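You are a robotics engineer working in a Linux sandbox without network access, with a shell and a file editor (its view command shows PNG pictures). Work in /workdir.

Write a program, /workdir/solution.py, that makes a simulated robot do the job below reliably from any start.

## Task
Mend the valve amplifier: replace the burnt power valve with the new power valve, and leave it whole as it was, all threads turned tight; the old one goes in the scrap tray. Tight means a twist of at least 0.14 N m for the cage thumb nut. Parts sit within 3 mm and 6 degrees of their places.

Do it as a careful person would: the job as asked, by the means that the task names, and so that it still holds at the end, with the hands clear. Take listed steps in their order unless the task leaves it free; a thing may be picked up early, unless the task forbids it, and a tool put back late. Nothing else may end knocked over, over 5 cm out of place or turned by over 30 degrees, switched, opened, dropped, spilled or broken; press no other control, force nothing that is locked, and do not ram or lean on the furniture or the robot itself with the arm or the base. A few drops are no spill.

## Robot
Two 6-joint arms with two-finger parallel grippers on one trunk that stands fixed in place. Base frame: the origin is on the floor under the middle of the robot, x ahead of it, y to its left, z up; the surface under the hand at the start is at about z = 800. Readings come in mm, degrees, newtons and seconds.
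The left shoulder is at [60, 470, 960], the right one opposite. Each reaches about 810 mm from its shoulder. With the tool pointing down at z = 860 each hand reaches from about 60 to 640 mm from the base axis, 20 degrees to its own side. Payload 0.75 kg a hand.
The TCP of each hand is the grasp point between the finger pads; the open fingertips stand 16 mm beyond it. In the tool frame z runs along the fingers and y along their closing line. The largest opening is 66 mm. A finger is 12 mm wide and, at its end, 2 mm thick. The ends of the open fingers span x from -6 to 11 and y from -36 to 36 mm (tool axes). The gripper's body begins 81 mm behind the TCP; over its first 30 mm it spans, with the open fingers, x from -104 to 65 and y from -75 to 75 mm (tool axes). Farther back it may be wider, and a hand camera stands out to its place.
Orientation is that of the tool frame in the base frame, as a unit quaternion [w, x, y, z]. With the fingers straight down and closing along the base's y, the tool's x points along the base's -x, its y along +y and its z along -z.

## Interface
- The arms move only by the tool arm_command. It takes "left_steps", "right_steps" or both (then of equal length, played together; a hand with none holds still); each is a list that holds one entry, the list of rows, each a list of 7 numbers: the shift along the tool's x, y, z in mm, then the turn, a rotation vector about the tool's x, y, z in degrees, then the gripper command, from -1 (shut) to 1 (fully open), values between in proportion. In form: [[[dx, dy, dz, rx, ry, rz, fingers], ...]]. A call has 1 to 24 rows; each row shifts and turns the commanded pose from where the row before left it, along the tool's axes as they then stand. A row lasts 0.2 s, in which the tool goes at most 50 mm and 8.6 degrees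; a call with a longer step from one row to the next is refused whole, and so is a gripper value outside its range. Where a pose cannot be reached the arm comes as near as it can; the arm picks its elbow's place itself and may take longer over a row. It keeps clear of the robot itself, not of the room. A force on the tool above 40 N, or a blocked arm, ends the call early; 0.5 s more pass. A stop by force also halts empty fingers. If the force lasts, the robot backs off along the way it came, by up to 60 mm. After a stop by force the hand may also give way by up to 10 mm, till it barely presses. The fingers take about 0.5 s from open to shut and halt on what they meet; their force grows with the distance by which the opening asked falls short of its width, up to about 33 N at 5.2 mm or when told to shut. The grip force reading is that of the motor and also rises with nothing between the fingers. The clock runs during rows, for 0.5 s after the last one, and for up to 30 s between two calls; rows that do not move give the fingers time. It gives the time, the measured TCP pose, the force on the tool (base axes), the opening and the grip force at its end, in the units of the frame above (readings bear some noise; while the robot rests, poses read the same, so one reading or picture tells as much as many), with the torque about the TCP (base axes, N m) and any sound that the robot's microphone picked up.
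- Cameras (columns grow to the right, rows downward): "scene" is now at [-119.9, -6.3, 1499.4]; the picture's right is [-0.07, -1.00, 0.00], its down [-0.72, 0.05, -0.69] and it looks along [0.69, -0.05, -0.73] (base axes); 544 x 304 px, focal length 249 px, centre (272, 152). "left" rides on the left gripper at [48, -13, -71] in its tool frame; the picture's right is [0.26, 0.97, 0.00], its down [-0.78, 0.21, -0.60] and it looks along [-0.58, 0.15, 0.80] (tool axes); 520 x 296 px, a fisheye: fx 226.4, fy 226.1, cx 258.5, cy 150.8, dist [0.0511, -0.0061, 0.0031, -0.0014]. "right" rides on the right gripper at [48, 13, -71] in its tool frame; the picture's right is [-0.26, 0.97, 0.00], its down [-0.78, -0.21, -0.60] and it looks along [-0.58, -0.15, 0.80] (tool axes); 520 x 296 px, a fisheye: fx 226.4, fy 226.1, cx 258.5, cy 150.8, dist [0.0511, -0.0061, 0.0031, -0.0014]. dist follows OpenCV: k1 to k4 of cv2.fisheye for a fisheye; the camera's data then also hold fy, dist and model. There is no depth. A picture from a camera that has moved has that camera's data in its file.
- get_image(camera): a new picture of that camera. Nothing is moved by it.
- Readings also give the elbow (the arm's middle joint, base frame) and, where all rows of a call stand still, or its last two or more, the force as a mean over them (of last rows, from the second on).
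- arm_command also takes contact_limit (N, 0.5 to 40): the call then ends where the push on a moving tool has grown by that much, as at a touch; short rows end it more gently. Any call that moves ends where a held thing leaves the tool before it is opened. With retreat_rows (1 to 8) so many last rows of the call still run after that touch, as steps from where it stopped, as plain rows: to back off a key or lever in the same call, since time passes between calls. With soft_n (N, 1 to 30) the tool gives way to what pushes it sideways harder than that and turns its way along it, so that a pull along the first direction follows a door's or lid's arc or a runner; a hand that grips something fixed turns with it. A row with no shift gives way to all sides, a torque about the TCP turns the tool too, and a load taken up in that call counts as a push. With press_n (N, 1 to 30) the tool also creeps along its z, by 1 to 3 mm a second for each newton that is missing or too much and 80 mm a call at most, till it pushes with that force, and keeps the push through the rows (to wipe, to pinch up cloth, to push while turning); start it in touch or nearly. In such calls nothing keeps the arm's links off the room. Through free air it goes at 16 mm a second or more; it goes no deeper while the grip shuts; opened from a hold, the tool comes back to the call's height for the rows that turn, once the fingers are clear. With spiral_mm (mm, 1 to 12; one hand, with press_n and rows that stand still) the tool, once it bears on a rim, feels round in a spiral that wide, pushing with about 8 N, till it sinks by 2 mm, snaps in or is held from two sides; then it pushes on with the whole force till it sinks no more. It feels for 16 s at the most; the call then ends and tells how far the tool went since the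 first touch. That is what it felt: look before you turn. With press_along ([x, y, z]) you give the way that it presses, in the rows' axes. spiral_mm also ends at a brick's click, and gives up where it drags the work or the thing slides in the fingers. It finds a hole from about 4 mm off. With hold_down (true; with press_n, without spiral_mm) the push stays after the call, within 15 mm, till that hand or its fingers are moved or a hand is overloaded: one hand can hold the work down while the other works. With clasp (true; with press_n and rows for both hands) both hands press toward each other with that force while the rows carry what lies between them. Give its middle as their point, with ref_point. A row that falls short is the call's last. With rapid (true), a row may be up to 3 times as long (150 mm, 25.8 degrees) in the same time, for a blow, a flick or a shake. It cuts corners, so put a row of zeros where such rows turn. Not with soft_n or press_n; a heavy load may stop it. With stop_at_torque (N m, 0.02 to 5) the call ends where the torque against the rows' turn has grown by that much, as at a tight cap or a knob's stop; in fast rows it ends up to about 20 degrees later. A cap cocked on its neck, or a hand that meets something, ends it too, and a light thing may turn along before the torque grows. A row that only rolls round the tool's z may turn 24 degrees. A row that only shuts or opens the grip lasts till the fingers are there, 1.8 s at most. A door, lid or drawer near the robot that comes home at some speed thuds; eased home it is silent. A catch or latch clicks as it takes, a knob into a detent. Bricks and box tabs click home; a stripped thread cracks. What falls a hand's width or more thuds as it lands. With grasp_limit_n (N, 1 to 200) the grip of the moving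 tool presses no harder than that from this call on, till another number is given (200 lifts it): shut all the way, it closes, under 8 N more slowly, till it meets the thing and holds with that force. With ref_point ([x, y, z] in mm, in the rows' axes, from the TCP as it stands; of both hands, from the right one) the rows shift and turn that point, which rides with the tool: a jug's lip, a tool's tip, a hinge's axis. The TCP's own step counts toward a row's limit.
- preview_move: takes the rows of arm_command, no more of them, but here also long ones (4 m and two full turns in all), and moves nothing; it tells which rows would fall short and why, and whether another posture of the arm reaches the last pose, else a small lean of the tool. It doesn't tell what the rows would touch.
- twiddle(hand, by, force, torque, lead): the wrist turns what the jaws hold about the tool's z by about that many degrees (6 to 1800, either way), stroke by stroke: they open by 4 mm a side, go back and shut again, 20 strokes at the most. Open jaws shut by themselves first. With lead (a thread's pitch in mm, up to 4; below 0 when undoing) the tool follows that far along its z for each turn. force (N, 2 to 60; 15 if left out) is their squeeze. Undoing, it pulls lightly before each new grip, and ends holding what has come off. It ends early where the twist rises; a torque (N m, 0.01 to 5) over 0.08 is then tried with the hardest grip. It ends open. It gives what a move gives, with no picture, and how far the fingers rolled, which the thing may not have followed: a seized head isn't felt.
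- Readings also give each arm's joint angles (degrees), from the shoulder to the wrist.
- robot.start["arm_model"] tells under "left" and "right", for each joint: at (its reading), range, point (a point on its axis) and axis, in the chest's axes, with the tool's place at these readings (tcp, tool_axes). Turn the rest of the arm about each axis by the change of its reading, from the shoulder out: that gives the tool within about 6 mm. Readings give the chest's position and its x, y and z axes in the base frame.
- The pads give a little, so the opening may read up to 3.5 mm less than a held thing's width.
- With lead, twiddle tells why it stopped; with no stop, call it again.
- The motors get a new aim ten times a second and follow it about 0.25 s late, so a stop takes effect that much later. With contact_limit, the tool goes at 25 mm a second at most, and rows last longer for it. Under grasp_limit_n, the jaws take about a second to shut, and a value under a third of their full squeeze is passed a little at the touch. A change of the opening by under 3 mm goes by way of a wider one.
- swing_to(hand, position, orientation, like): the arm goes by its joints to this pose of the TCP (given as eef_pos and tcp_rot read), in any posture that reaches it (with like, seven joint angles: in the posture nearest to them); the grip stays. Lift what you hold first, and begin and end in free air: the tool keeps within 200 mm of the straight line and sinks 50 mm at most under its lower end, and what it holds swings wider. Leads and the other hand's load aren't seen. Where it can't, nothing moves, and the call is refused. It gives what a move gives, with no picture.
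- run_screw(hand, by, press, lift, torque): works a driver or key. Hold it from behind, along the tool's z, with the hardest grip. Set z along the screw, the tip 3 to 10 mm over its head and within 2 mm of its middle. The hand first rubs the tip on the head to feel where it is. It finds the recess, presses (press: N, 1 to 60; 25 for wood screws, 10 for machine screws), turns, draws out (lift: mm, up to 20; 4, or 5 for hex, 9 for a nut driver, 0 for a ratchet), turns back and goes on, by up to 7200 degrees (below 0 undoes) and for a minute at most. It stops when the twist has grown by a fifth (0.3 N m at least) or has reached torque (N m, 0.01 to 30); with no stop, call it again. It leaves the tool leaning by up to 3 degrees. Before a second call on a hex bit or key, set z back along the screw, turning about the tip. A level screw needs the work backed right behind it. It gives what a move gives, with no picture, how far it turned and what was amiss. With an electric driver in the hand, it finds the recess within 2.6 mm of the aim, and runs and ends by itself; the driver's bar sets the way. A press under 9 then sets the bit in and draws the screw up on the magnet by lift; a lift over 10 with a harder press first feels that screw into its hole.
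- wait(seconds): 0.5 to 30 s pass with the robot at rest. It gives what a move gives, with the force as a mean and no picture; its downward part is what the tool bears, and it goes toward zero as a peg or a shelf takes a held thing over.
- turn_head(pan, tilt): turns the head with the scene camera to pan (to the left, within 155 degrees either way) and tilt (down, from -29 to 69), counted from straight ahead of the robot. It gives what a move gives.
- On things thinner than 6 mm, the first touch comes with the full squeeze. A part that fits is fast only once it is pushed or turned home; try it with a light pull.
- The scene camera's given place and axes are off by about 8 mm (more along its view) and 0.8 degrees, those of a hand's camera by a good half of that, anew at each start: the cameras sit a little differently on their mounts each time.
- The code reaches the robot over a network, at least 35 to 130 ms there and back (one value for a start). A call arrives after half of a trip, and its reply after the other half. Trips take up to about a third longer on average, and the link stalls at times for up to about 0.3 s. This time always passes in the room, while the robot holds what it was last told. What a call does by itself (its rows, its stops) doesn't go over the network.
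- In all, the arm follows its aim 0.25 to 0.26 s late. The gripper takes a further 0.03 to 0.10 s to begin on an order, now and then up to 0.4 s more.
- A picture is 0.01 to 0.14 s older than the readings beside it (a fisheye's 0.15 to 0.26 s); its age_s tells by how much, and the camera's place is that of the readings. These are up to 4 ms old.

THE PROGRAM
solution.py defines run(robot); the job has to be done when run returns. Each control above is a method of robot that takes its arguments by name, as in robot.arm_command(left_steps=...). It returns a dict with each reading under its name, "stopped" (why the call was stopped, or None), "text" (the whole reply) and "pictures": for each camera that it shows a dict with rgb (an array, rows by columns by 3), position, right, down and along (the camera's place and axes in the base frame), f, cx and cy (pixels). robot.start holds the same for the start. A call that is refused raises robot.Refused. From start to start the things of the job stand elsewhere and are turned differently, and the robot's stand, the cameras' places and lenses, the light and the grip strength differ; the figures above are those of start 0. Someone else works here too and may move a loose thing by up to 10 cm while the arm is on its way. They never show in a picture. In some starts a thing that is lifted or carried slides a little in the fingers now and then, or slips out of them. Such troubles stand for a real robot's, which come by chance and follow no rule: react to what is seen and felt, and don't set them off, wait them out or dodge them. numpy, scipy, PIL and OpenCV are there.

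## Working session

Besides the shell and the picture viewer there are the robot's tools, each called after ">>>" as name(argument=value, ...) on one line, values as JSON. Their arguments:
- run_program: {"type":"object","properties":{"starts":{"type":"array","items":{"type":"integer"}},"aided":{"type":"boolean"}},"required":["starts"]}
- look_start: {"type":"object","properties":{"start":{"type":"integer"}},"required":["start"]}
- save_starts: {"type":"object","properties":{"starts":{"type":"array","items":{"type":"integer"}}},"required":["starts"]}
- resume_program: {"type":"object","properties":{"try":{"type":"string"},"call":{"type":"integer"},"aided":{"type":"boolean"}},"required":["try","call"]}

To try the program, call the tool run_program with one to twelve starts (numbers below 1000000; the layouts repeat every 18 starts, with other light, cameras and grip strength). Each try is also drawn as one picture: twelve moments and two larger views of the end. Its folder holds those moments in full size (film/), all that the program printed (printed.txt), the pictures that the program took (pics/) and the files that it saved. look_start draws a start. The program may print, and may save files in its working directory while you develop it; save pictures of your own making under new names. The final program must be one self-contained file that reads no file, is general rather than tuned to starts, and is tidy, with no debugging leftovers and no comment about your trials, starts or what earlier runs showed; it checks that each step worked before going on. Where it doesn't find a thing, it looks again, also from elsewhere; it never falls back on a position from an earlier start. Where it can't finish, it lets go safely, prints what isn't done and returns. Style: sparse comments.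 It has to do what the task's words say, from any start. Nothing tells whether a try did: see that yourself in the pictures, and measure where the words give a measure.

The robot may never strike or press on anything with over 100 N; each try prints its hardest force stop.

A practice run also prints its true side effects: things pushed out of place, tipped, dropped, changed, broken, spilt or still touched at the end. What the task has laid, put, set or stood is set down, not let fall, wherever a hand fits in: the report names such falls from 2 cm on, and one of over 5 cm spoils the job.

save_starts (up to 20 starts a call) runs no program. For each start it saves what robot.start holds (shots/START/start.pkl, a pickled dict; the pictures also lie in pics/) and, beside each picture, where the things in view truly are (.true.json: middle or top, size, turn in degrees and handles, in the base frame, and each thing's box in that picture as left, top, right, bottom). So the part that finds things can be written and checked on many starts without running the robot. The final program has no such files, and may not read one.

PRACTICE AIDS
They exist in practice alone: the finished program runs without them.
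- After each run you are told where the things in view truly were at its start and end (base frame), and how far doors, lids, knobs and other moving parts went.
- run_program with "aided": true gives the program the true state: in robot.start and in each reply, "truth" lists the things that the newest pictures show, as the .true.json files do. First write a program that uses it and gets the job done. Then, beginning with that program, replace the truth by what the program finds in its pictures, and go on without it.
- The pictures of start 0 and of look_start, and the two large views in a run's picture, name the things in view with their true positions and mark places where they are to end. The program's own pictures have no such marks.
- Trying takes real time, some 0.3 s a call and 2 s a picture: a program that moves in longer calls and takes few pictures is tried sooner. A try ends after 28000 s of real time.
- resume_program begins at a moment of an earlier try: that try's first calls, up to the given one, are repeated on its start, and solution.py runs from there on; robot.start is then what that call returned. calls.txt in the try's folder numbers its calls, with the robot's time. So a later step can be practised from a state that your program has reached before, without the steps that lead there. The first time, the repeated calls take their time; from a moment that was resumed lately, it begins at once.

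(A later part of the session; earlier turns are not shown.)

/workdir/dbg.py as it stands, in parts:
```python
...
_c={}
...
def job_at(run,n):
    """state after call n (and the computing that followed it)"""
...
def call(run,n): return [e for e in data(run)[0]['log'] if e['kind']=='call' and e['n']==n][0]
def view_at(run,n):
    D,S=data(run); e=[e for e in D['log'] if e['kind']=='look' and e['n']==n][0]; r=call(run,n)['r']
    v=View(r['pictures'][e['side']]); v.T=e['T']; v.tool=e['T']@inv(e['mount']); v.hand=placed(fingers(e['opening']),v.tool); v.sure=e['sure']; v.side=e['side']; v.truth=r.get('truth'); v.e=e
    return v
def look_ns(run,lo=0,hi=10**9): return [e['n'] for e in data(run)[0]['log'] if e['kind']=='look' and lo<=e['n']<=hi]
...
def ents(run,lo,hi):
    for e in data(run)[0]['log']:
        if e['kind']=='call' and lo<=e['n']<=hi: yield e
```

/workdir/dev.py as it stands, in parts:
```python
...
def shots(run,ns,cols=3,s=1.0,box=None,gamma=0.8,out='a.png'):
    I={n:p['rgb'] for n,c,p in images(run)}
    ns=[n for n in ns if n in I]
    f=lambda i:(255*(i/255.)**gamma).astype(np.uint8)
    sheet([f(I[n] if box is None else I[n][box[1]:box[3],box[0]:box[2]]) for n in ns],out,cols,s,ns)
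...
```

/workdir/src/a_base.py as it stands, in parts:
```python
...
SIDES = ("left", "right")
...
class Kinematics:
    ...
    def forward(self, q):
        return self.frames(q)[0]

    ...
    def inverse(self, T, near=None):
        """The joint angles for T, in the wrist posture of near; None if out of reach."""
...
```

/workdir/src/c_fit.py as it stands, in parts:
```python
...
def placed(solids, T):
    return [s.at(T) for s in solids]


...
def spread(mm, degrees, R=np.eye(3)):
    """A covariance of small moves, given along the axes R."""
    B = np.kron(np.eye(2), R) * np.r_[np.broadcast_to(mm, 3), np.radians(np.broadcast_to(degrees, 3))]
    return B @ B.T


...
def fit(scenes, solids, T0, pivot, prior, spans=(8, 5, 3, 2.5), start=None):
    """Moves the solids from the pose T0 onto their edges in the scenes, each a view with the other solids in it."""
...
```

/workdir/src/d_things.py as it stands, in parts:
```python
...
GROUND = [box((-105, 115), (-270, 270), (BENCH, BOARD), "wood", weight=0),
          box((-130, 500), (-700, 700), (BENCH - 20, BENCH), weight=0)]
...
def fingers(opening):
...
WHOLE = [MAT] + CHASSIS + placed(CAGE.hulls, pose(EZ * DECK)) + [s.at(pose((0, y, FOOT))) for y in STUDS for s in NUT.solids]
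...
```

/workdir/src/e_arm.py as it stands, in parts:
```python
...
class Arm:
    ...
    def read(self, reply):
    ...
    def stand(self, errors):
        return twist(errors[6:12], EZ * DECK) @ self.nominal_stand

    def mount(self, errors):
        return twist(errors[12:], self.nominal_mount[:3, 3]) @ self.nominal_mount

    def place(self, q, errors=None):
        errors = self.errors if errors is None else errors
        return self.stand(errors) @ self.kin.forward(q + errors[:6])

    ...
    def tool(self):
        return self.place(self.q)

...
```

```bash
cd /workdir; export OMP_NUM_THREADS=1; grep -v ' look ' runs/056_start1635/notes.txt | sed 's/  */ /g' | cut -c1-220 | sed -n '/step 11/,$p' | head -50; grep -n ' look ' runs/056_start1635/notes.txt | awk -F'[][]' '$2>=528 && $2<=600' | sed 's/  */ /g' | cut -c1-200
```

```text
== [528] t=1212 step 11 screw a thumb nut on tight
 [528] plan(thumb nut amplifier) -> (left T[ 0. 0. 21.6]/[ 0. 180. 0.] T[ 37.9 86.29 852.71]/[ 0. 0. -104.8] 1.00) T=T[ 37.9 86.29 852.71]/[ 0. 0. -89.8]
 [534] check(thumb nut ) -> None T=T[ 38.09 86.39 852.71]/[ -0. 0. -104.8] fit 26 0.81 slid 0.88 [0.43 0. ] m 0.77
 [541] check(thumb nut 1.50) -> None T=T[ 38.2 86.29 852.71]/[ -0. 0. -104.7] fit 39 0.91 slid 0.91 [0.07 0. ] m 0.76
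 [548] close(thumb nut left) -> None held=T[ 0.16 -0. 22.55]/[ -0. -180. 0.1] F [ 0.8 -0.4 -0.6] o 20.7
 [550] check_held(thumb nut) -> held=T[-0.1 0.07 21.42]/[ -0. 180. -0.1] F [-0.4 1.1 -1.9] o 20.7 fit 26 0.68 slid 0.95 [1.04 0.16]
 [559] hop(left) -> True
 [560] check_held(thumb nut) -> held=T[-0.09 0.07 21.42]/[ -0. 180. -0.1] F [ 1.1 -0.5 0.5] o 20.7 fit 32 0.82 slid 0.82 [0.03 0.27]
 [562] check_held(thumb nut) -> held=T[-0.1 0.08 21.42]/[ -0. 180. -0.1] F [ 1.8 -2.1 -0.2] o 20.7 fit 33 0.85 slid 0.84 [0.15 0.15]
 [566] lower(thumb nut 4) -> 3.51 held=T[-0.1 0.08 21.42]/[ -0. 180. -0.1] F [-0.4 1.2 9.5] o 20.7
 [567] put(thumb nut amplifier 0.00) -> left T=T[ 0.72 87.48 861.1 ]/[ 0. 0. -89.7]
 [568] centre_on !! Trouble('the thumb nut is not on its stud')
 [570] recover() -> None
== [570] t=1280 step 11 screw a thumb nut on tight
 [620] confirm(thumb nut) -> False T=T[ 0.55 87.94 861.1 ]/[ 0. 0. -89.7]
 [638] find !! Lost("the thumb nut can't be found")
 [640] recover() -> None
calls 641 cpu 151.416126775 clock 1519.3
211: [534] look left 83 0.7 tool [ 38.78 87.99 915.28] amp T[ 0.86 -0.34 0. ]/[0. 0. 0.2]
213: [541] look left 100 0.79 tool [ 38.4 87.15 878.64] amp T[ 1.06 -0.29 0. ]/[0. 0. 0.3]
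216: [550] look left 102 0.81 tool [ 37.71 86.92 888.14] amp T[ 1.15 -0.4 0. ]/[0. 0. 0.2]
219: [560] look left 82 0.99 tool [ 1.4 87.76 893.73] amp T[ 1.22 -0.38 0. ]/[0. 0. 0.2]
221: [562] look left 85 0.99 tool [ 0.61 87.8 888.34] amp T[ 1.15 -0.52 0. ]/[0. 0. 0.3]
225: [568] look left 82 0.95 tool [ 1.49 86.97 886.12] amp T[ 1.01 -0.46 0. ]/[0. 0. 0.3]
229: [573] look left 72 0.71 tool [ -51.6 207.83 1016.61] amp T[ 0.9 -0.46 0. ]/[0. 0. 0.4]
230: [575] look left 54 0.84 tool [-87.74 220.48 952.83] amp T[ 1.01 -0.55 0. ]/[0. 0. 0.3]
231: [577] look left 71 0.88 tool [-89.71 295.92 952.87] amp T[ 0.99 -0.63 0. ]/[0. 0. 0.4]
232: [579] look left 127 0.96 tool [-141.72 61.2 946.92] amp T[ 1.01 -0.59 0. ]/[0. 0. 0.3]
233: [581] look left 28 0.76 tool [ 39.63 176.84 946.82] amp T[ 1.04 -0.45 0. ]/[0. 0. 0.3]
234: [583] look left 114 0.97 tool [118.94 121.41 947.22] amp T[ 1. -0.34 0. ]/[0. 0. 0.3]
235: [587] look right 47 0.81 tool [ -26.88 -307.83 978.21] amp T[ 0.86 -0.31 0. ]/[0. 0. 0.3]
236: [589] look right 41 0.91 tool [ 106.3 -298.43 949.39] amp T[ 0.77 -0.35 0. ]/[0. 0. 0.3]
237: [591] look right 2 0.2 tool [ 109.16 -485.05 946.28] amp T[ 0.77 -0.35 0. ]/[0. 0. 0.3]
238: [594] look right 109 0.88 tool [-144.99 6.91 974.7 ] amp T[ 0.71 -0.17 0. ]/[0. 0. 0.3]
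239: [596] look right 102 0.9 tool [-170.53 -5.18 951.98] amp T[0.74 0.03 0. ]/[0. 0. 0.3]
240: [598] look right 105 0.97 tool [-107.66 78.52 913.88] amp T[0.89 0.14 0. ]/[0. 0. 0.3]
241: [600] look right 77 0.91 tool [-179.19 -154.09 953.25] amp T[0.87 0.23 0. ]/[0. 0. 0.3]
```

```bash
cd /workdir; cat dev.py | head -60; cat t_tip0.py; cat src/c_fit.py
```

```text
import pickle,numpy as np,cv2
from PIL import Image
np.set_printoptions(precision=2,suppress=True,linewidth=200)
def load(run):
    return pickle.load(open(f'/workdir/runs/{run}/log.pkl','rb'))
def pics(run,tag=None,side=None):
    return [e for e in load(run)['log'] if e['kind']=='pic' and (tag is None or e['tag'].startswith(tag)) and (side is None or e['cam']==side)]
def sheet(ims,out,cols=2,s=1.0,labels=None):
    ims=[cv2.resize(i,None,fx=s,fy=s,interpolation=cv2.INTER_CUBIC) if s!=1 else i.copy() for i in ims]
    h,w=max(i.shape[0] for i in ims),max(i.shape[1] for i in ims)
    W=np.zeros((h*((len(ims)+cols-1)//cols),w*cols,3),np.uint8)
    for k,i in enumerate(ims):
        i=np.ascontiguousarray(i if i.ndim==3 else np.dstack([i]*3))
        cv2.putText(i,str(labels[k] if labels else k),(3,14),0,0.45,(0,255,255),1)
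        W[(k//cols)*h:(k//cols)*h+i.shape[0],(k%cols)*w:(k%cols)*w+i.shape[1]]=i
    Image.fromarray(W).save('/workdir/tmp/'+out)
def grid(im,s,box=None,step=20,gamma=1.0):
    l,t,r,b=box or (0,0,im.shape[1],im.shape[0])
    im=(255*(np.asarray(im,float)/255)**gamma).astype(np.uint8)
    o=cv2.resize(im[t:b,l:r],None,fx=s,fy=s,interpolation=cv2.INTER_CUBIC)
    for x in range(-(-l//step)*step,r,step):
        cv2.putText(o,str(x),(int((x-l+.5)*s)-10,o.shape[0]-4),0,0.35,(0,255,255),1)
        for y in range(-(-t//step)*step,b,step): cv2.circle(o,(int((x-l+.5)*s),int((y-t+.5)*s)),1,(0,255,255),-1)
    for y in range(-(-t//step)*step,b,step): cv2.putText(o,str(y),(2,int((y-t+.5)*s)+4),0,0.35,(0,255,255),1)
    return o
def overlay(g,view,solids,others=[],s=3,span=3,gamma=0.7,box=None):
    im=(255*(view.rgb/255)**gamma).astype(np.uint8)
    o=cv2.resize(im,None,fx=s,fy=s,interpolation=cv2.INTER_CUBIC)
    e=g['visible_edges'](view,solids,others)
    if len(e.points):
        off,q=g['find_edges'](view,e,span)
        for p,a,b in zip(view.project(e.points),off,q):
            c=(0,255,0) if b>0.2 and abs(a)<1 else (255,160,0) if b>0.2 else (255,0,255)
            cv2.circle(o,(int(((p[0]+.5)*s-.5)*8),int(((p[1]+.5)*s-.5)*8)),8,c,-1,cv2.LINE_AA,3)
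    if box is not None:
        l,t,r,b=[int(x*s) for x in box]; o=o[max(t,0):b,max(l,0):r]
    return o
def src(*names):
    return ''.join(open(f'/workdir/src/{n}.py').read() for n in names)
def calls(run): return [e for e in load(run)['log'] if e['kind']=='call']
def images(run,lo=0,hi=10**9,cam=None):
    return [(e['n'],e['kw']['camera'],e['r']['pictures'][e['kw']['camera']]) for e in calls(run) if e['name']=='get_image' and lo<=e['n']<=hi and cam in(None,e['kw']['camera'])]
def shots(run,ns,cols=3,s=1.0,box=None,gamma=0.8,out='a.png'):
    I={n:p['rgb'] for n,c,p in images(run)}
    ns=[n for n in ns if n in I]
    f=lambda i:(255*(i/255.)**gamma).astype(np.uint8)
    sheet([f(I[n] if box is None else I[n][box[1]:box[3],box[0]:box[2]]) for n in ns],out,cols,s,ns)
def looks(g,run):
    L=load(run)['log']; I={e['n']:e['r']['pictures'][e['kw']['camera']] for e in L if e['kind']=='call' and e['name']=='get_image'}
    out={}
    for e in L:
        if e['kind']=='look':
            v=g['View'](I[e['n']]); v.T=e['T']; v.e=e; v.tool=e['T']@g['inv'](e['mount']); v.hand=g['placed'](g['fingers'](e['opening']),v.tool); out[e['n']]=v
    return out
def rect(g,v,O,u,w,size,s=6,step=10,gamma=0.6):
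    """picture rectified on the plane O + a*u (right) + b*w (up)"""
    a=(np.arange(int(size[0]*s))+.5)/s-size[0]/2; b=size[1]/2-(np.arange(int(size[1]*s))+.5)/s
    P=np.array(O,float)+a[None,:,None]*np.array(u,float)+b[:,None,None]*np.array(w,float)
    px=v.project(P); im=g['sample'](v.rgb,px)*v.shows(px)[...,None]; im=np.ascontiguousarray((255*(im/255)**gamma).astype(np.uint8))
    for k in np.arange(-(size[0]//2//step)*step,size[0]/2,step):
from dbg import *
ims=[];lab=[]
for run,ns,p in (('052_start1122',[405,437,439,441,444,448],(30,-89,863)),('051_start1122',[430,432,434,437,442,451],(34,-94,858))):
    for n in ns:
        v=view_at(run,n); c=v.project(np.array(p,float)).astype(int); r=int(24*226/np.linalg.norm(np.array(p)-v.T[:3,3]))+2
        im=np.pad(v.rgb,((80,80),(80,80),(0,0)))[c[1]+80-r:c[1]+80+r,c[0]+80-r:c[0]+80+r].astype(np.uint8)
        ims.append(cv2.resize(im,(300,300),interpolation=cv2.INTER_CUBIC)); lab.append(n)
sheet(ims,'a.png',4,1,lab)


# Surface colours as bounds on (log brightness, log red/green, log blue/green), with bare wood at (0, 0.3, -0.4).
COLOURS = {
    "blue": ((-1.5, -1.2, 0.02), (0.3, -0.14, 0.7)),
    "cream": ((-0.9, -0.08, -0.36), (1.0, 0.16, 0.0)),
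    "wood": ((-0.9, 0.17, -0.62), (0.6, 0.5, -0.22)),
    "dark": ((-4.0, -0.1, -0.28), (-0.55, 0.22, 0.3)),
    "shade": ((-4.0, -0.3, -0.8), (-0.55, 0.6, 0.4)),
    "grey": ((-2.0, -0.1, -0.3), (1.0, 0.19, 0.2)),
    "steel": ((-2.0, -0.1, -0.3), (-0.1, 0.22, 0.2)),
    "brass": ((-1.1, 0.08, -1.5), (0.7, 0.5, -0.55)),
    "red": ((-2.2, 0.62, -0.52), (0.2, 2.0, 0.3)),
    "maroon": ((-2.2, 0.48, -0.4), (-0.5, 0.9, 0.1)),
    "smoke": ((-3.0, 0.1, -0.4), (-0.7, 0.36, 0.1)),
    "white": ((-0.1, -0.05, -0.2), (1.0, 0.14, 0.2)),
}
NAMES = list(COLOURS)
SOFTNESS = np.array([0.2, 0.07, 0.07], np.float32)


def tones(rgb):
    l = np.log(rgb + 12.0)
    return np.stack([l[..., 1], l[..., 0] - l[..., 1], l[..., 2] - l[..., 1]], -1)


def likeness(tone, low, high):
    excess = np.maximum(np.maximum(low - tone, tone - high), 0) / SOFTNESS
    return np.exp(-0.5 * (excess ** 2).sum(-1))


def wood_tone(rgb):
    """The tone of the bench, which fills most of any picture taken downward."""
    t = tones(cv2.blur(rgb, (3, 3))[::2, ::2]).reshape(-1, 3)
    t = t[(t[:, 0] > 4.1) & (t[:, 0] < 5.45) & (t[:, 1] - t[:, 2] > 0.38) & (t[:, 1] < 0.6) & (t[:, 2] > -0.85)]
    return np.median(t, 0) if len(t) > 300 else None


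class Solid:
    """The convex hull of some points, grown by a radius."""

    def __init__(self, points, colour, radius=0.0, weight=1.0):
        self.points, self.colour, self.radius, self.weight = np.array(points, float), colour, radius, weight
        planes = ConvexHull(self.points).equations
        self.planes = planes[np.unique(planes.round(4), axis=0, return_index=True)[1]]

    def at(self, T):
        other = copy.copy(self)
        other.points, other.planes = apply(T, self.points), self.planes @ inv(T)
        return other

    def hit(self, eye, rays):
        gap = self.planes[:, :3] @ eye + self.planes[:, 3] - 0.6 * self.radius
        slope = rays @ self.planes[:, :3].T
        t = -gap / np.where(slope == 0, 1e-12, slope)
        near, far = np.where(slope < 0, t, 0).max(1), np.where(slope >= 0, t, np.inf).min(1)
        return np.where(near < far, near, np.inf)

    def outline(self, eye, step):
        """Points of the silhouette, about step radians apart, and their outward normals."""
        d = self.points - eye
        face = self.planes[np.argmax(self.planes[:, :3] @ eye + self.planes[:, 3]), :3]
        depth = -d @ face
        if depth.min() < 0.5:
            return np.zeros((0, 3)), np.zeros((0, 3))
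        across = np.linalg.svd(face[None])[2][1:]
        a = d[ConvexHull(d @ across.T / depth[:, None]).vertices]
        b = np.roll(a, -1, 0)
        normals = np.cross(a, b)
        arcs = np.arctan2(np.linalg.norm(normals, axis=1), (a * b).sum(1))
        normals /= np.linalg.norm(normals, axis=1, keepdims=True) + 1e-12
        normals *= -np.sign((normals @ d.mean(0)).sum())
        ends = np.cumsum(arcs)
        s = np.arange(step / 2, ends[-1], step)
        k = np.searchsorted(ends, s)
        before, after = s - ends[k] + arcs[k], ends[k] - s
        wa, wb = np.sin(after) / np.linalg.norm(a[k], axis=1), np.sin(before) / np.linalg.norm(b[k], axis=1)
        P = (a[k] * wa[:, None] + b[k] * wb[:, None]) / (wa + wb)[:, None]
        sharp = (normals * np.roll(normals, 1, 0)).sum(1) < 0.8
        keep = ~(sharp[k] & (before < 0.007)) & ~(np.roll(sharp, -1)[k] & (after < 0.007))
        return (eye + P + self.radius * normals[k])[keep], normals[k][keep]


def box(x, y, z, colour=None, radius=0.0, weight=1.0):
    spans = [(a + radius, b - radius) for a, b in (x, y, z)]
    return Solid(list(itertools.product(*spans)), colour, radius, weight)


def ring(r, z, x=0.0, y=0.0, n=24):
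    a = np.arange(n) * 2 * np.pi / n
    return np.c_[x + r * np.cos(a), y + r * np.sin(a), np.full(n, float(z))]


def drum(r, z, colour=None, x=0.0, y=0.0, weight=1.0, n=24):
    return Solid(np.vstack([ring(r, h, x, y, n) for h in z]), colour, 0.0, weight)


def dome(r, z, colour, weight=1.0):
    rings = [ring(r * np.cos(t), z[1] - r + r * np.sin(t), n=16) for t in (0, 0.4, 0.8, 1.15, 1.45)]
    return Solid(np.vstack([ring(r, z[0], n=16)] + rings), colour, 0.0, weight)


def shell(solids, step):
    """Points all over the solids' surfaces."""
    points = [s.points for s in solids]
    for s in solids:
        for corners in s.points[ConvexHull(s.points).simplices]:
            n = int(np.ptp(corners, axis=0).max() / step * 1.5) + 1
            points.append(np.array([(i, j, n - i - j) for i in range(n + 1) for j in range(n + 1 - i)]) @ corners / n)
    points = np.vstack(points)
    first = np.unique((points / step).round(), axis=0, return_index=True)[1]
    return points[np.union1d(first, np.arange(sum(len(s.points) for s in solids)))]


def placed(solids, T):
    return [s.at(T) for s in solids]


def sample(image, pixels):
    flat = pixels.reshape(len(pixels), -1, 2).astype(np.float32)
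    values = cv2.remap(image, flat, None, cv2.INTER_LINEAR, borderMode=cv2.BORDER_REPLICATE)
    return values.reshape(pixels.shape[:-1] + image.shape[2:])


Edges = namedtuple("Edges", "points normals inner outer weight")


def visible_edges(view, solids, others, spacing=4.0):
    """Silhouette points of the solids that nothing hides, with the colours on their two sides."""
    eye, pixel = view.T[:3, 3], 1 / view.f[0]
    found = [s.outline(eye, spacing * pixel) if s.weight else (np.zeros((0, 3)),) * 2 for s in solids]
    P, N = (np.vstack(part) for part in zip(*found))
    owner = np.repeat(np.arange(len(solids)), [len(p) for p, _ in found])
    keep = view.shows(view.project(P))
    P, N, owner = P[keep], N[keep], owner[keep]
    distance = np.linalg.norm(P - eye, axis=1)
    rays = (P - eye) / distance[:, None]
    everything, index = solids + others, np.arange(len(P))
    probes = np.vstack([rays - 2 * pixel * N, rays + 2.5 * pixel * N])
    depth = np.array([s.hit(eye, probes) for s in everything]).reshape(len(everything), 2, len(P))
    depth[owner, 0, index] = np.minimum(depth[owner, 0, index], distance) - 0.3
    depth[owner, 1, index] = np.inf
    colours = np.array([NAMES.index(s.colour) if s.colour else -1 for s in everything])
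    behind = depth[:, 1].min(0)
    inner, outer = colours[owner], np.where(np.isfinite(behind), colours[depth[:, 1].argmin(0)], -1)
    keep = (depth[:, 0].argmin(0) == owner) & (behind > distance - 6) & (inner != outer)
    weight = np.array([s.weight for s in solids])[owner]
    return Edges(*(a[keep] for a in (P, N, inner, outer, weight)))


def profiles_3d(view, edges, steps):
    reach = np.linalg.norm(edges.points - view.T[:3, 3], axis=1) / view.f[0]
    return edges.points[:, None] + edges.normals[:, None] * (reach[:, None] * steps)[..., None]


def fits_colours(edges, inside, outside):
    low, high = (np.array([c[i] for c in COLOURS.values()], np.float32)[:, None] for i in (0, 1))
    own, spilt = (likeness(tone, low[edges.inner], high[edges.inner]) for tone in (inside, outside))
    behind, through = (likeness(tone, low[edges.outer], high[edges.outer]) for tone in (outside, inside))
    score = own * (1 - 0.85 * spilt) * np.where(edges.outer[:, None] < 0, 0.7, np.maximum(behind, 0.25))
    # Against the mat an edge shows even in deep shade.
    return np.maximum(score, 0.6 * (edges.outer[:, None] == NAMES.index("blue")) * behind * (1 - through))


def find_edges(view, edges, span):
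    """How many pixels outward each edge really lies, and how well it shows."""
    steps = np.arange(-span - 2.5, span + 2.6, 0.5)
    pixels = view.project(profiles_3d(view, edges, steps))
    colour = sample(view.smooth, pixels)
    tone = tones(colour) - view.cast
    change = np.linalg.norm(colour[:, 6:-4] - colour[:, 4:-6], axis=2)
    level = colour[:, 5:-5].sum(2) / 3 + 25
    peak = np.zeros(change.shape, bool)
    peak[:, 1:-1] = (change[:, 1:-1] >= change[:, :-2]) & (change[:, 1:-1] > change[:, 2:])
    quality = peak * fits_colours(edges, tone[:, :-10], tone[:, 10:]) * np.clip(change / level / 0.12, 0, 1) ** 2
    quality *= view.shows(pixels[:, 5:-5])
    k = np.argmax(quality * np.sqrt(change) * np.exp(-0.5 * (steps[5:-5] / span) ** 2), 1)
    i = np.arange(len(k))
    light = sample(view.light, pixels[i[:, None], k[:, None] + np.arange(11)])
    rise = np.diff(light, axis=1)
    slope = np.maximum((rise * rise[:, 3:7].sum(1, keepdims=True)).sum(2), 0) + 1e-12
    slope = np.maximum(slope - 0.5 * slope.max(1, keepdims=True), 0)
    return steps[5:-5][k] + slope @ np.arange(-2.25, 2.3, 0.5) / slope.sum(1), quality[i, k]


def twist(x, pivot):
    R = exp(x[3:])
    return pose(pivot + x[:3] - R @ pivot, R)


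def edge_rows(view, edges, pivot):
    scale = view.f[0] / np.linalg.norm(edges.points - view.T[:3, 3], axis=1)
    return np.c_[edges.normals, np.cross(edges.points - pivot, edges.normals)] * scale[:, None]


def spread(mm, degrees, R=np.eye(3)):
    """A covariance of small moves, given along the axes R."""
    B = np.kron(np.eye(2), R) * np.r_[np.broadcast_to(mm, 3), np.radians(np.broadcast_to(degrees, 3))]
    return B @ B.T


def move_about(D, pivot):
    return np.r_[apply(D, pivot) - pivot, log(D[:3, :3])]


Fit = namedtuple("Fit", "T share count total cov")


def fit(scenes, solids, T0, pivot, prior, spans=(8, 5, 3, 2.5), start=None):
    """Moves the solids from the pose T0 onto their edges in the scenes, each a view with the other solids in it."""
    stiffness = np.linalg.inv(prior)
    x = np.zeros(6) if start is None else move_about(start @ inv(T0), pivot)
    for span in spans:
        body = placed(solids, twist(x, pivot) @ T0)
        rows = []
        for view, others in scenes:
            edges = visible_edges(view, body, others)
            if len(edges.points):
                rows.append(np.c_[edge_rows(view, edges, pivot + x[:3]), np.array(find_edges(view, edges, span)).T, edges.weight])
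        if not rows:
            return Fit(T0, 0.0, 0, 0, prior)
        rows = np.vstack(rows)
        # Close up, a pixel is finer than the shapes are known.
        grain = np.maximum(0.6 * np.linalg.norm(rows[:, :3], axis=1), 1)
        J, offset, quality, weight = rows[:, :6] / grain[:, None], rows[:, 6] / grain, rows[:, 7], rows[:, 8]
        step = np.zeros(6)
        for width in np.geomspace(span, max(0.5, span / 6), 6):
            w = weight * quality / (1 + ((offset - J @ step) / width) ** 2) ** 2 / max(1.0, span / 3) ** 2
            H = J.T @ (J * w[:, None]) + stiffness
            step = np.linalg.solve(H, J.T @ (w * offset) - stiffness @ x)
        x = np.r_[x[:3] + step[:3], log(exp(step[3:]) @ exp(x[3:]))]
    good = (np.abs(offset - J @ step) < 1.0) & (quality > 0.2)
    return Fit(twist(x, pivot) @ T0, np.average(good, weights=weight), int(good.sum()), len(good), np.linalg.inv(H))


def best_move(view, solids, others, moves, pivot, gap=2.5, spacing=8.0):
    """Of many small moves about the pivot, the one that best lays the solids' edges on their colours."""
    edges = visible_edges(view, solids, others, spacing)
    if len(edges.points) < 6:
        return np.eye(4), 0.0
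    scores = []
    for chunk in np.array_split(moves, len(moves) // 1000 + 1):
        turn = view.T[:3, :3].T @ Rotation.from_rotvec(chunk[:, 3:]).as_matrix()
        shift = apply(inv(view.T), pivot + chunk[:, :3])
        points = profiles_3d(view, edges, np.array([-gap, gap])) - pivot
        inside, outside = (view.lens(np.einsum("kij,nj->nki", turn, points[:, s]) + shift) for s in (0, 1))
        score = fits_colours(edges, *(sample(view.tone, p) - view.cast for p in (inside, outside)))
        scores.append(edges.weight @ (score * view.shows(inside)) / (edges.weight.sum() + 2))
    scores = np.concatenate(scores)
    return twist(moves[scores.argmax()], pivot), scores.max()


def resemblance(view, solids, others):
    """How well the picture's colours fill the solids, and how little the first one's colour spills round it."""
    corners, eye = view.project(np.vstack([s.points for s in solids])), view.T[:3, 3]
    low, high = corners.min(0), corners.max(0)
    rim = 0.15 * np.ptp(view.project(solids[0].points), axis=0).max() + 2
    pixels = np.stack(np.meshgrid(*np.linspace(low - rim, high + rim, 48).T), -1).reshape(-1, 2)
    rays, tone = view.rays(pixels), sample(view.tone, pixels[:, None])[:, 0] - view.cast
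    depth = np.array([s.hit(eye, rays) for s in solids])
    owner = np.where(np.isfinite(depth.min(0)), depth.argmin(0), -1)
    clear = view.shows(pixels)
    for other in others:
        front = other.hit(eye, rays)
        clear &= ~np.where(owner < 0, np.isfinite(front) & (other.colour == solids[0].colour), front < depth.min(0) - 8)
    fill = [likeness(tone, *np.float32(COLOURS[s.colour])) for s in solids]
    alike = [k for k, s in enumerate(solids) if s.colour == solids[0].colour]
    own, spilt = np.isin(owner, alike), fill[0][clear & (owner < 0)].sum()
    score = fill[0][own & clear].sum() / ((own & clear).sum() + spilt + 0.3 * (own & ~clear).sum() + 1)
    rest = [fill[k][clear & (owner == k)] for k in range(len(solids)) if k not in alike]
    return score * (sum(part.sum() for part in rest) + 4) / (sum(map(len, rest)) + 8) if rest else score ** 2


def lattice(spans, steps, R=np.eye(3)):
    """Moves on a grid: three shifts in mm and three turns in degrees, along the axes R."""
    axes = [np.arange(-(a // b), a // b + 1) * b if a else [0.0] for a, b in zip(spans, steps)]
    grid = np.array(list(itertools.product(*axes)), float)
    return np.c_[grid[:, :3] @ R.T, np.radians(grid[:, 3:]) @ R.T]
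```

```bash
cd /workdir; export OMP_NUM_THREADS=1; cat > t_a.py <<'E'
from dbg import *
run='056_start1635'
shots(run,[541,550,560,562,568,573,575,577],cols=2,s=1.4)
for e in ents(run,561,570):
    r=e['r']; print(e['n'],e['name'],r.get('left_eef_pos'),r.get('left_wrist_force'),r.get('left_opening'),r.get('heard'))
E
python t_a.py
```

```text
561 arm_command [405.0, 117.5, 888.7] [1.8, -2.1, -0.2] 20.7 None
562 get_image None None None None
563 arm_command [404.4, 118.9, 886.2] [0.3, 0.2, -1.3] 20.7 None
564 arm_command [404.6, 118.1, 885.9] [-1.2, 1.9, -2.4] 20.7 None
565 arm_command [405.2, 117.4, 888.1] [-1.9, 1.7, -2.1] 20.7 None
566 arm_command [406.0, 116.8, 886.3] [-0.4, 1.2, 9.5] 20.7 None
567 arm_command [406.1, 116.8, 886.5] [-0.5, -0.1, 0.2] 32.8 None
568 get_image None None None None
569 wait [406.1, 116.7, 886.5] [0.1, 1.3, 0.2] 32.8 None
570 arm_command [406.8, 115.9, 922.8] [1.4, -0.5, -0.2] 32.8 None
```

View /workdir/tmp/a.png

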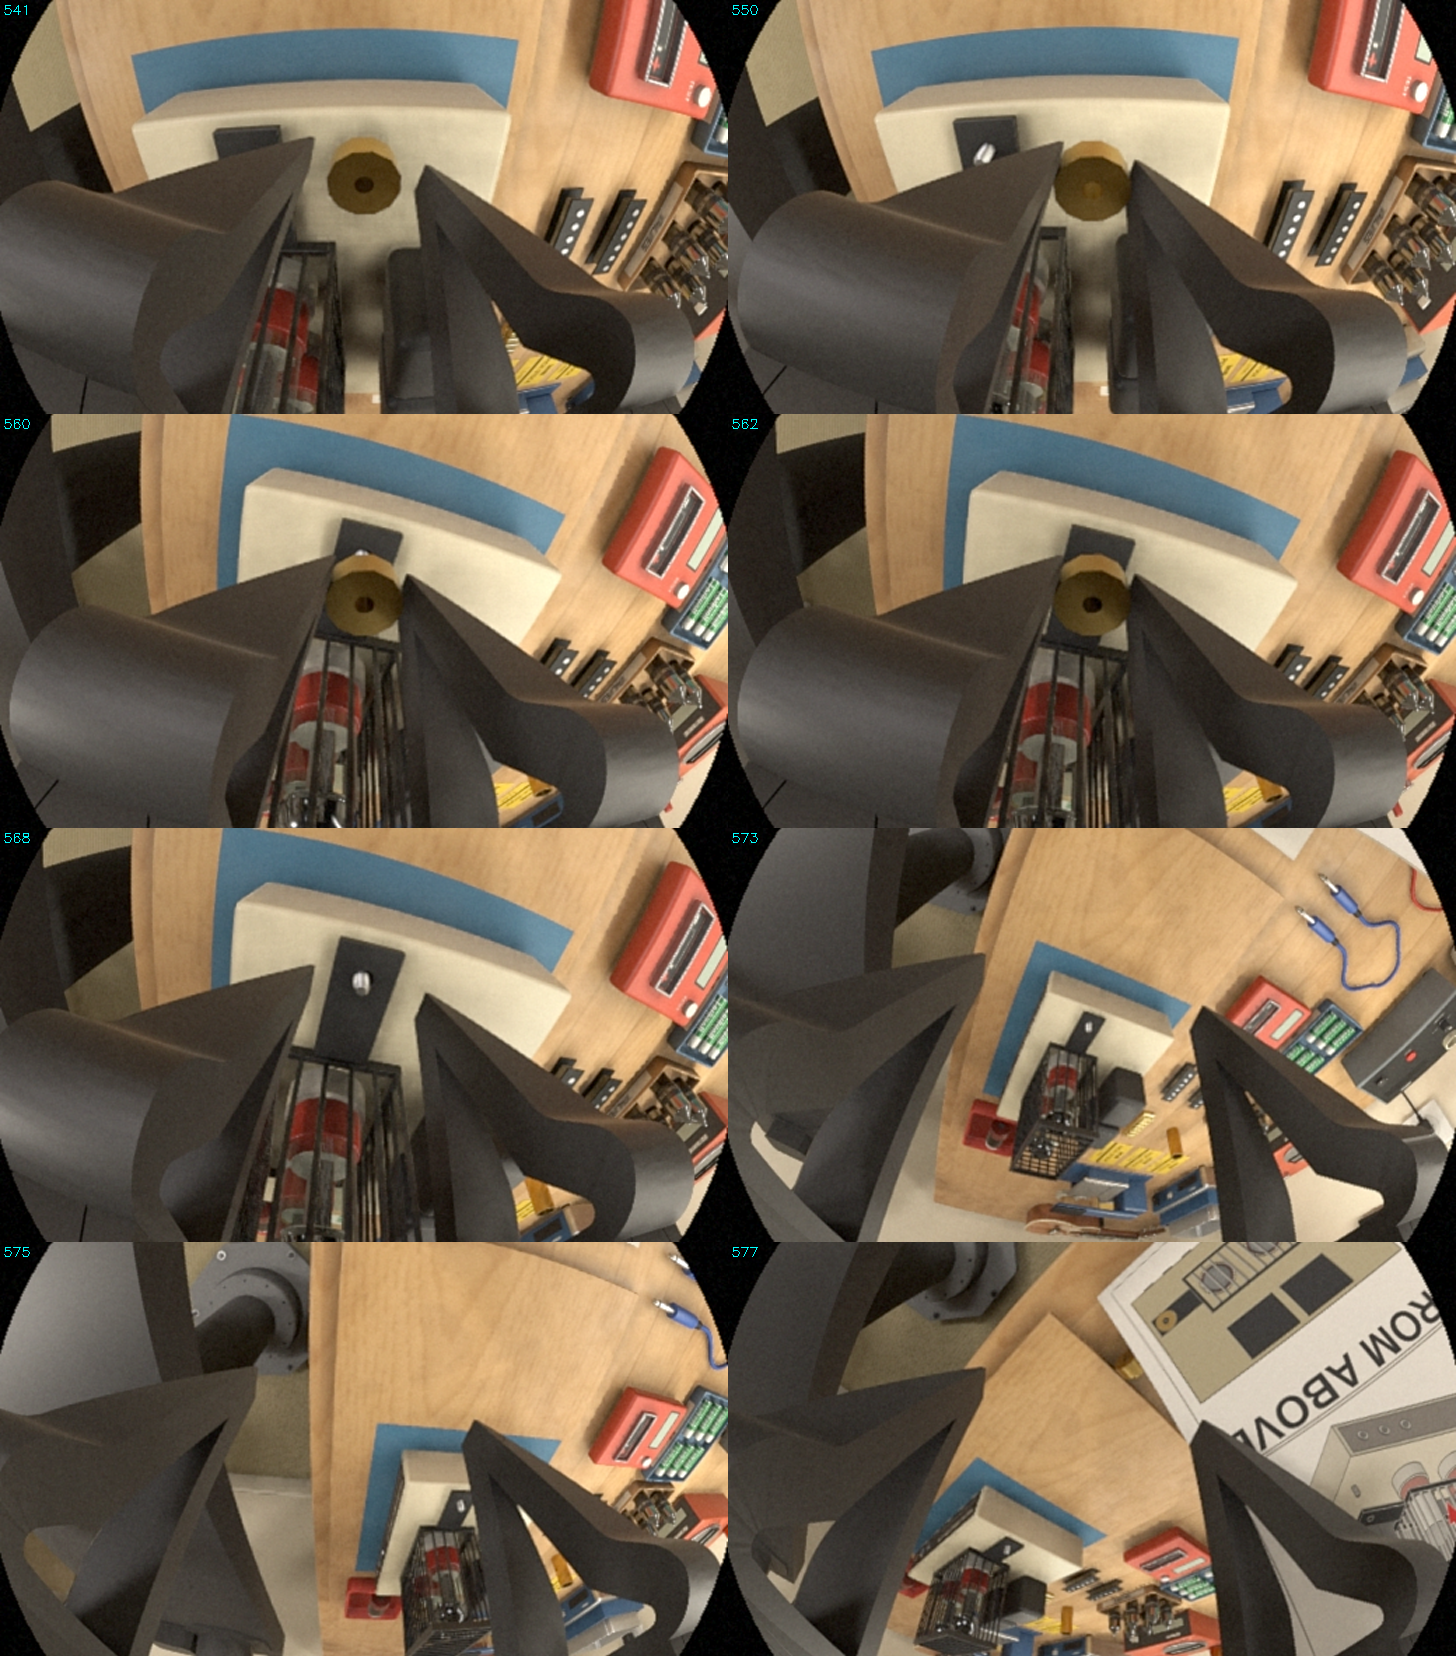

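```bash
cd /workdir; export OMP_NUM_THREADS=1; cat > t_a.py <<'E'
from dbg import *
run='056_start1635'
for e in ents(run,559,569):
    r=e['r']; j=job_at(run,e['n']); a=j.arms[0]
    rows=np.array(e['kw'].get('left_steps',[[[0]*7]])[0])
    cmd=a.stand(a.errors)@a.kin.forward(a.kin.inverse(a.command,a.q)+a.errors[:6]) if a.command is not None else None
    print(e['n'],e['name'],len(rows),'tool',a.tool[:3,3],'cmd',cmd[:3,3],'F',a.force,'tq',a.torque,'sag',a.sag, 'q',a.q)
    print('     ',r['text'][:0], r.get('clock'))
print(call(run,566)['r']['text'])
print(call(run,567)['r']['text'])
E
python t_a.py; grep -h 'lower(thumb nut' runs/05[56]*/notes.txt | sed 's/  */ /g' | awk '{print $5,$6,$(NF-4),$(NF-3),$(NF-2)}' | tr '\n' ';'
```

```text
559 arm_command 4 tool [  1.4   87.76 893.73] cmd [  2.64  86.8  908.8 ] F [ 1.1 -0.5  0.5] tq [ 0.04 -0.03  0.  ] sag [ 0.11  1.75 -0.04 -0.13  0.08  0.24] q [ 45.46  31.37  76.31   0.21  72.03 -41.97]
       1264.8
560 get_image 1 tool [  1.4   87.76 893.73] cmd [  2.64  86.8  908.8 ] F [ 1.1 -0.5  0.5] tq [ 0.04 -0.03  0.  ] sag [ 0.11  1.75 -0.04 -0.13  0.08  0.24] q [ 45.46  31.37  76.31   0.21  72.03 -41.97]
       None
561 arm_command 6 tool [  0.61  87.8  888.34] cmd [  2.77  86.68 903.35] F [ 1.8 -2.1 -0.2] tq [ 0.01 -0.01  0.  ] sag [ 0.11  1.76 -0.05 -0.07  0.13  0.21] q [ 45.41  31.7   76.83   0.49  71.32 -42.11]
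       1266.8
562 get_image 1 tool [  0.61  87.8  888.34] cmd [  2.77  86.68 903.35] F [ 1.8 -2.1 -0.2] tq [ 0.01 -0.01  0.  ] sag [ 0.11  1.76 -0.05 -0.07  0.13  0.21] q [ 45.41  31.7   76.83   0.49  71.32 -42.11]
       None
563 arm_command 6 tool [ -0.11  89.11 885.95] cmd [  2.91  86.49 901.47] F [ 0.3  0.2 -1.3] tq [-0.02  0.01  0.  ] sag [ 0.09  1.69  0.15 -0.06  0.17  0.14] q [ 45.4   31.7   77.32   0.41  71.01 -42.11]
       1269.0
564 arm_command 4 tool [  0.24  88.34 885.39] cmd [  3.51  85.65 901.85] F [-1.2  1.9 -2.4] tq [-0.09 -0.09  0.01] sag [ 0.1   1.72  0.19 -0.07  0.2   0.15] q [ 45.48  31.88  77.11   0.3   71.02 -41.97]
       1270.4
565 arm_command 4 tool [  0.79  87.69 887.65] cmd [  3.79  85.43 902.32] F [-1.9  1.7 -2.1] tq [-0.04 -0.08  0.  ] sag [ 0.1   1.66  0.19 -0.1   0.22  0.16] q [ 45.48  31.68  77.01   0.32  71.01 -41.97]
       1271.7
566 arm_command 5 tool [  1.71  87.23 886.03] cmd [  2.12  87.23 885.72] F [-0.4  1.2  9.5] tq [ 0.13  0.11 -0.01] sag [ 0.1   1.66  0.19 -0.1   0.22  0.16] q [ 45.4   31.8   77.12   0.42  70.51 -42.08]
       1273.3
567 arm_command 2 tool [  1.49  86.97 886.12] cmd [  2.12  87.23 885.72] F [-0.5 -0.1  0.2] tq [-0.05 -0.02 -0.03] sag [ 0.1   1.66  0.19 -0.1   0.22  0.16] q [ 45.47  31.79  77.12   0.33  70.51 -42.09]
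       1275.8
568 get_image 1 tool [  1.49  86.97 886.12] cmd [  2.12  87.23 885.72] F [-0.5 -0.1  0.2] tq [-0.05 -0.02 -0.03] sag [ 0.1   1.66  0.19 -0.1   0.22  0.16] q [ 45.47  31.79  77.12   0.33  70.51 -42.09]
       None
569 wait 1 tool [  1.48  86.94 886.13] cmd [  2.12  87.23 885.72] F [0.1 1.3 0.2] tq [-0.04 -0.01  0.  ] sag [ 0.1   1.66  0.19 -0.1   0.22  0.16] q [ 45.47  31.79  77.11   0.33  70.51 -42.09]
       1277.0
clock: 1273.3
left_eef_pos: [406.0, 116.8, 886.3]
left_tcp_rot: [0.005, 0.69, 0.724, -0.004]
left_wrist_force: [-0.4, 1.2, 9.5]
left_torque: [0.13, 0.11, -0.01]
left_opening: 20.7
left_grip_force: 32.4
left_joint angles: [45.4, 31.8, 0.0, 77.1, 0.4, 70.5, -42.1]
left_elbow: [206.9, 321.0, 1183.1]
right_eef_pos: [213.1, -373.7, 1126.0]
right_tcp_rot: [0.013, -0.001, 1.0, 0.006]
right_wrist_force: [-0.5, 0.0, 0.2]
right_torque: [0.01, 0.03, 0.0]
right_opening: 27.3
right_grip_force: 0.1
right_joint angles: [32.4, -33.0, 0.0, 107.2, -0.1, 104.2, 32.2]
right_elbow: [-35.9, -530.9, 1244.0]
left joints allow a turn about the tool's z of: [130.0, -210.0]
chest position: [-0.2, -0.1, 959.9]
chest axes: [[1.0, 0.0, 0.0002], [0.0, 1.0, 0.0], [-0.0002, 0.0, 1.0]]
head pan, tilt: [4.9, 50.1]
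clock: 1275.8
left_eef_pos: [406.1, 116.8, 886.5]
left_tcp_rot: [0.005, 0.691, 0.723, -0.004]
left_wrist_force: [-0.5, -0.1, 0.2]
left_mean force: [-0.32, 0.67, -0.02]
left_torque: [-0.05, -0.02, -0.03]
left_opening: 32.8
left_grip_force: 0.0
left_joint angles: [45.5, 31.8, 0.0, 77.1, 0.3, 70.5, -42.1]
left_elbow: [206.1, 320.9, 1183.1]
right_eef_pos: [213.1, -373.7, 1126.0]
right_tcp_rot: [0.013, -0.001, 1.0, 0.006]
right_wrist_force: [0.0, -0.1, 0.2]
right_mean force: [0.01, -0.08, -0.13]
right_torque: [0.01, -0.03, 0.01]
right_opening: 27.3
right_grip_force: 0.1
right_joint angles: [32.4, -33.0, 0.0, 107.2, -0.1, 104.2, 32.2]
right_elbow: [-35.9, -530.9, 1244.0]
left joints allow a turn about the tool's z of: [130.0, -210.0]
chest position: [0.0, -0.1, 959.9]
chest axes: [[1.0, 0.0, 0.0], [0.0, 1.0, 0.0], [0.0, 0.0, 1.0]]
head pan, tilt: [4.9, 50.1]
-> -0.35 3.6 -3.5 13.1];-> 0.02 1.5 6. ];-> 0.96 1.8 -1.9 6.2];-> 0.64 2.3 -0.7 8.3];-> -0.00 [-4.1 -5.1 6.3];-> -0.19 [-1.5 1.6 7.8];-> 0.41 -6.1 -11.7 6.1];-> 0.45 [-1.1 1.4 11.3];-> 0.39 [-2.2 -1.5 10.8];-> -0.25 [-0.8 0.7 11.2];-> -0.20 -1.5 6. ];-> 0.06 [-3. 2.9 13.7];-> 0.48 2. 2.1 12.6];-> 0.39 [-0.4 1.6 8.5];-> 0.11 [-3.3 -3.7 10.2];-> 0.52 1.1 -0.3 9.5];-> 0.77 1.3 11. ];-> 0.57 [-0.3 -1.5 7.1];-> 1.10 0. -0.9 10.8];-> 0.64 [-0.1 0.3 9.6];-> 0.89 0.2 0.1 12.1];-> 0.15 [-0.2 -0.6 14.6];-> -0.24 [-0.6 -0.9 14.7];-> 0.34 [-1.9 1.7 6.3];-> -0.09 0.5 1.9 12.3];-> 0.43 1.8 -1. 15.8];-> 0.97 [-0.6 -0.8 14.1];-> 0.28 [-1.3 1.2 10.2];-> -0.12 0.4 -0.3 11.2];-> 0.51 0.1 -0.9 7.8];-> 0.35 0.3 1.3 12.7];-> 0.25 [-1.4 1.5 15.9];-> -0.26 [0.2 0.3 7.3];-> 0.62 [-1.8 1.5 6.2];-> 0.45 [-1.5 -2.2 8.5];-> 0.72 [0.7 1. 8.4];-> -0.37 2. -2.2 11.8];-> 0.27 [-2.7 1.7 9.1];-> 1.05 [0.7 0.2 8.2];-> 0.15 [-4.9 1.7 13.9];-> 0.27 3.3 -5.8 12.2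];-> 0.60 [-0.5 1.3 5.8];-> 0.09 [-2.2 -3.7 6.6];-> 0.44 -0.1 11. ];-> -0.18 2.6 3.2 12.7];-> 0.67 3.3 11. ];-> 0.02 [-1.9 -0.9 11.2];-> 0.49 [-5.4 5.1 9.2];-> -0.15 0.9 2.2 14.4];-> 0.39 [-1.5 1.3 14.3];-> 0.67 0.6 0.4 15.1];-> 0.32 1. 0.4 10.3];-> 0.34 [-1.3 -1.4 6.5];-> 0.09 0.4 11. ];-> 0.25 [-1.8 -3. 6.3];-> 0.60 [-0.4 1.6 7.3];-> -0.66 [-0.3 -0.6 13.4];-> 0.70 [-0.6 2.5 7.8];-> -0.10 1.9 9. ];-> 0.52 [-3.2 1.4 5.9];-> 0.55 [-0.9 0.8 12.5];-> -0.03 [-1.5 0. 14.3];-> 0.10 [-1.4 -1.9 11.9];-> -0.61 1.6 -0.6 8.9];-> 0.50 1.8 1.2 12.1];-> 0.32 [-2.1 2.4 7.7];-> 0.21 [-0.3 -0.7 8.2];-> -0.28 [-1.4 0.2 10.8];-> 0.83 [0.1 0.4 8.8];-> 1.06 [-2.7 3.4 11.5];-> 0.45 [-2. 0.4 7.3];-> 0.13 0.2 -0.1 13.5];-> 0.22 1.9 0.2 13.6];-> 0.32 0.4 -2. 13.3];-> 0.54 [1. 2.1 8.3];-> -0.15 [-2.3 0.8 13.4];-> 0.43 1.5 -0.3 14.5];-> 0.46 [-2.2 1.3 12.5];-> -0.17 [-3.6 -2.4 8.4];-> 0.08 [-0.6 0.2 10.5];-> 0.01 [-1.3 -3.5 12.5];-> 0.54 3.3 -0.2 8.4];-> -0.44 0.5 0.7 14.2];-> -0.03 [-0.5 0. 13.6];-> 0.75 [1.1 1.2 6.3];-> 3.51 [-0.4 1.2 9.5];-> 0.14 [-1.1 0.3 11.4];-> 1.29 1.9 -1.6 7.9];-> 0.63 [-0.1 0.2 13.4];-> 0.57 [-1.2 0.6 6.2];-> -0.25 [-2.1 -2.9 11.1];-> -0.17 [-0.1 -0.9 9.5];-> 0.18 [-1. -1.4 15.7];-> 0.33 0.6 11. ];
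```

```bash
cd /workdir; export OMP_NUM_THREADS=1; cat > t_cal.py <<'E'
from dbg import *
import glob,re,dbg
def cal(run,verbose=True):
    L=open(f'runs/{run}/notes.txt').read()
    ends={m[2]:int(m[1]) for m in re.finditer(r'\[(\d+)\] calibrated (\w+)',L)}
    out=[]
    for k,side in enumerate(SIDES):
        ns=[n for n in look_ns(run,0,ends[side]) if view_at(run,n).side==side]
        j=job_at(run,ends[side]); a=j.arms[k]; res=[]
        for n in ns[1:]:
            v=view_at(run,n); v.q=v.e['q']; v.T=a.place(v.q)@a.mount(a.errors)
            others=GROUND+placed(fingers(66),a.place(v.q)); eye=v.T[:3,3]
            f=fit([(v,others)],WHOLE,np.eye(4),eye,spread(0.1,0.03),(2.5,))
            res.append('%d:%.2f'%(f.count,f.share))
        print(run,side[0],len(ns)-1,' '.join(res))
for p in sys.argv[1:]:
    for d in sorted(glob.glob('runs/%s*'%p)):
        cal(d[5:]); dbg._c.clear()
E
time python t_cal.py 056_start1502 056_start1464 056_start1483; grep -h calibrated runs/056*/notes.txt | sed 's/  */ /g'
```

```text
056_start1502 l 10 221:0.79 256:0.81 167:0.61 252:0.84 236:0.78 173:0.65 256:0.79 256:0.76 201:0.69 223:0.78
056_start1502 r 11 228:0.78 140:0.53 256:0.76 200:0.74 109:0.40 35:0.14 208:0.71 173:0.64 65:0.27 246:0.78 212:0.71
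056_start1464 l 10 247:0.86 192:0.63 276:0.83 240:0.86 205:0.71 215:0.84 197:0.71 253:0.81 221:0.58 269:0.78
056_start1464 r 10 246:0.85 235:0.79 228:0.82 284:0.84 180:0.73 209:0.71 248:0.87 265:0.81 243:0.85 239:0.79
056_start1483 l 10 255:0.83 258:0.81 210:0.73 267:0.88 226:0.76 252:0.77 206:0.84 219:0.82 224:0.70 236:0.73
056_start1483 r 10 220:0.83 228:0.84 249:0.81 187:0.70 193:0.71 206:0.86 228:0.78 243:0.82 187:0.81 226:0.78
 [31] calibrated left [ 0.09 0.27 -0.12 -1.21 1.21 -0.88] [-353.99 -82.25 1.57] [-8.28 -1.44 3.81] [ 0.01 0.16 -0.53]
 [57] calibrated right [ 0.45 0.14 -0.11 0.46 1.35 -1.96] [-347.96 -80.96 0.86] [-2.07 -0.4 6.1 ] [-0.04 -0.03 0.36]
 [32] calibrated left [ 0.09 0.04 -0.37 -0.07 0.47 -0.33] [-356.59 -80.84 -0.55] [ 0.46 3.75 -0.64] [-0.47 0.29 0.1 ]
 [59] calibrated right [-0.02 0.04 0.38 -1.36 -2.16 -2.32] [-360.46 -81.25 0.08] [ 0.65 -2.68 -2.78] [0.52 0.14 0.3 ]
 [29] calibrated left [-2.41 -0.21 0.14 1.21 3.27 -3.54] [-363.51 -78.05 1.03] [ 1.78 1.12 -5.42] [-0.02 0.09 -0.07]
 [55] calibrated right [-1.72 -0.02 0.29 -0.33 -0.01 1.67] [-375.4 -83.74 5.91] [ 2.02 -3.55 -1.43] [-0.18 0.66 0.66]
 [31] calibrated left [-0.04 0.4 -0.22 -3.73 0.35 -0.15] [-361.76 -180.2 -1.41] [-3.26 2. 2.18] [-0.47 0.43 -0.47]
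 [56] calibrated right [-0.65 0.17 0.02 3.34 0.95 -1.31] [-345.25 -182.99 0.14] [ 1.89 5.88 -5.72] [-0.57 0.18 0.19]
 [30] calibrated left [-1.95 0.21 -0.28 -0.24 3.94 -2.62] [-415.94 -31.92 3.82] [-3.13 -1.03 10.6 ] [-0.46 -0.43 0.36]
 [56] calibrated right [ 0.54 -0.15 -0.03 -0.96 -1.05 0.12] [-411.77 -30.22 0.66] [-0.2 4.44 -1.12] [-0.22 0.01 0.48]
 [32] calibrated left [ 0.62 0.19 0.09 -2.82 -1.03 1.85] [-356.07 -79.83 -1.18] [ 0.02 -1.29 2.41] [-0.58 -0.07 -0.5 ]
 [59] calibrated right [ 0.47 0.24 -0.58 -2.31 0.54 -0.5 ] [-361.33 -77.39 -0.49] [-2.99 1.48 1.9 ] [-0. 0.49 0.33]
 [29] calibrated left [ 0.55 0.28 0.21 1.68 -1.23 0.31] [-443.11 -180.77 0.45] [-0.81 0.02 2.18] [-0.38 -0.58 0.03]
 [54] calibrated right [ 0.84 0.34 -0.46 -1.87 -0.78 2.68] [-462.98 -178.12 3.31] [ 0.43 0.14 -0.51] [ 0.52 -0.27 -0.04]
 [30] calibrated left [-0.03 0.28 -0.04 -0.8 -0.07 1.48] [-359.01 -86.04 3. ] [ 0.58 -3.92 -2.08] [-0.45 -0.05 -0.03]
 [53] calibrated right [ 0.31 -0.42 0.04 -3.68 1.22 2.14] [-365.6 -81.53 -1.75] [-4.32 3.16 -1.11] [ 0.03 -0.12 -0.21]
 [31] calibrated left [-0.01 0.36 -0.01 -0.74 1.5 3.47] [-346.56 -29.17 -1.06] [ 1.84 5.54 -3.1 ] [-0.12 0.27 -0.15]
 [63] calibrated right [-0.49 -0.04 0.27 -0.3 1.8 3.55] [-347.17 -28.84 -3.6 ] [1.99 1.69 2.02] [-0. -0.22 0.84]
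 [29] calibrated left [ 0.45 -0.02 0.13 -0.44 0.09 -2.16] [-403.43 -31.6 1.13] [-1.7 -0.53 5.18] [-0.5 0.18 -0.07]
 [55] calibrated right [-0.82 0.21 0.03 4.65 -0.24 -2.11] [-398.34 -32.61 1.84] [ 3.21 2.93 -1.84] [-0.28 0.18 0.27]
 [31] calibrated left [-0.22 0.22 0.05 2.38 -0.5 1.4 ] [-346.23 -28.91 0.26] [-2.19 -0.8 2.38] [ 0.02 0.03 -0.25]
 [56] calibrated right [-0.02 0.41 0.6 -0.35 1.05 -1.12] [-342.16 -32.33 1.02] [ 1.87 1.67 -0.9 ] [ 0.17 -0.06 0.57]
 [30] calibrated left [ 0.13 0.39 -0.11 -1.98 1.35 4.06] [-353.11 22.2 -0.52] [ 2.29 0.09 -7.79] [-0.57 0.05 0.34]
 [57] calibrated right [ 0.19 0.16 -0.12 -1.53 1.52 -2.3 ] [-350.76 19.82 -1.54] [1.88 3.62 4.42] [-0.26 0.31 0.45]
real	0m8.159s
user	0m6.746s
sys	0m0.449s
```

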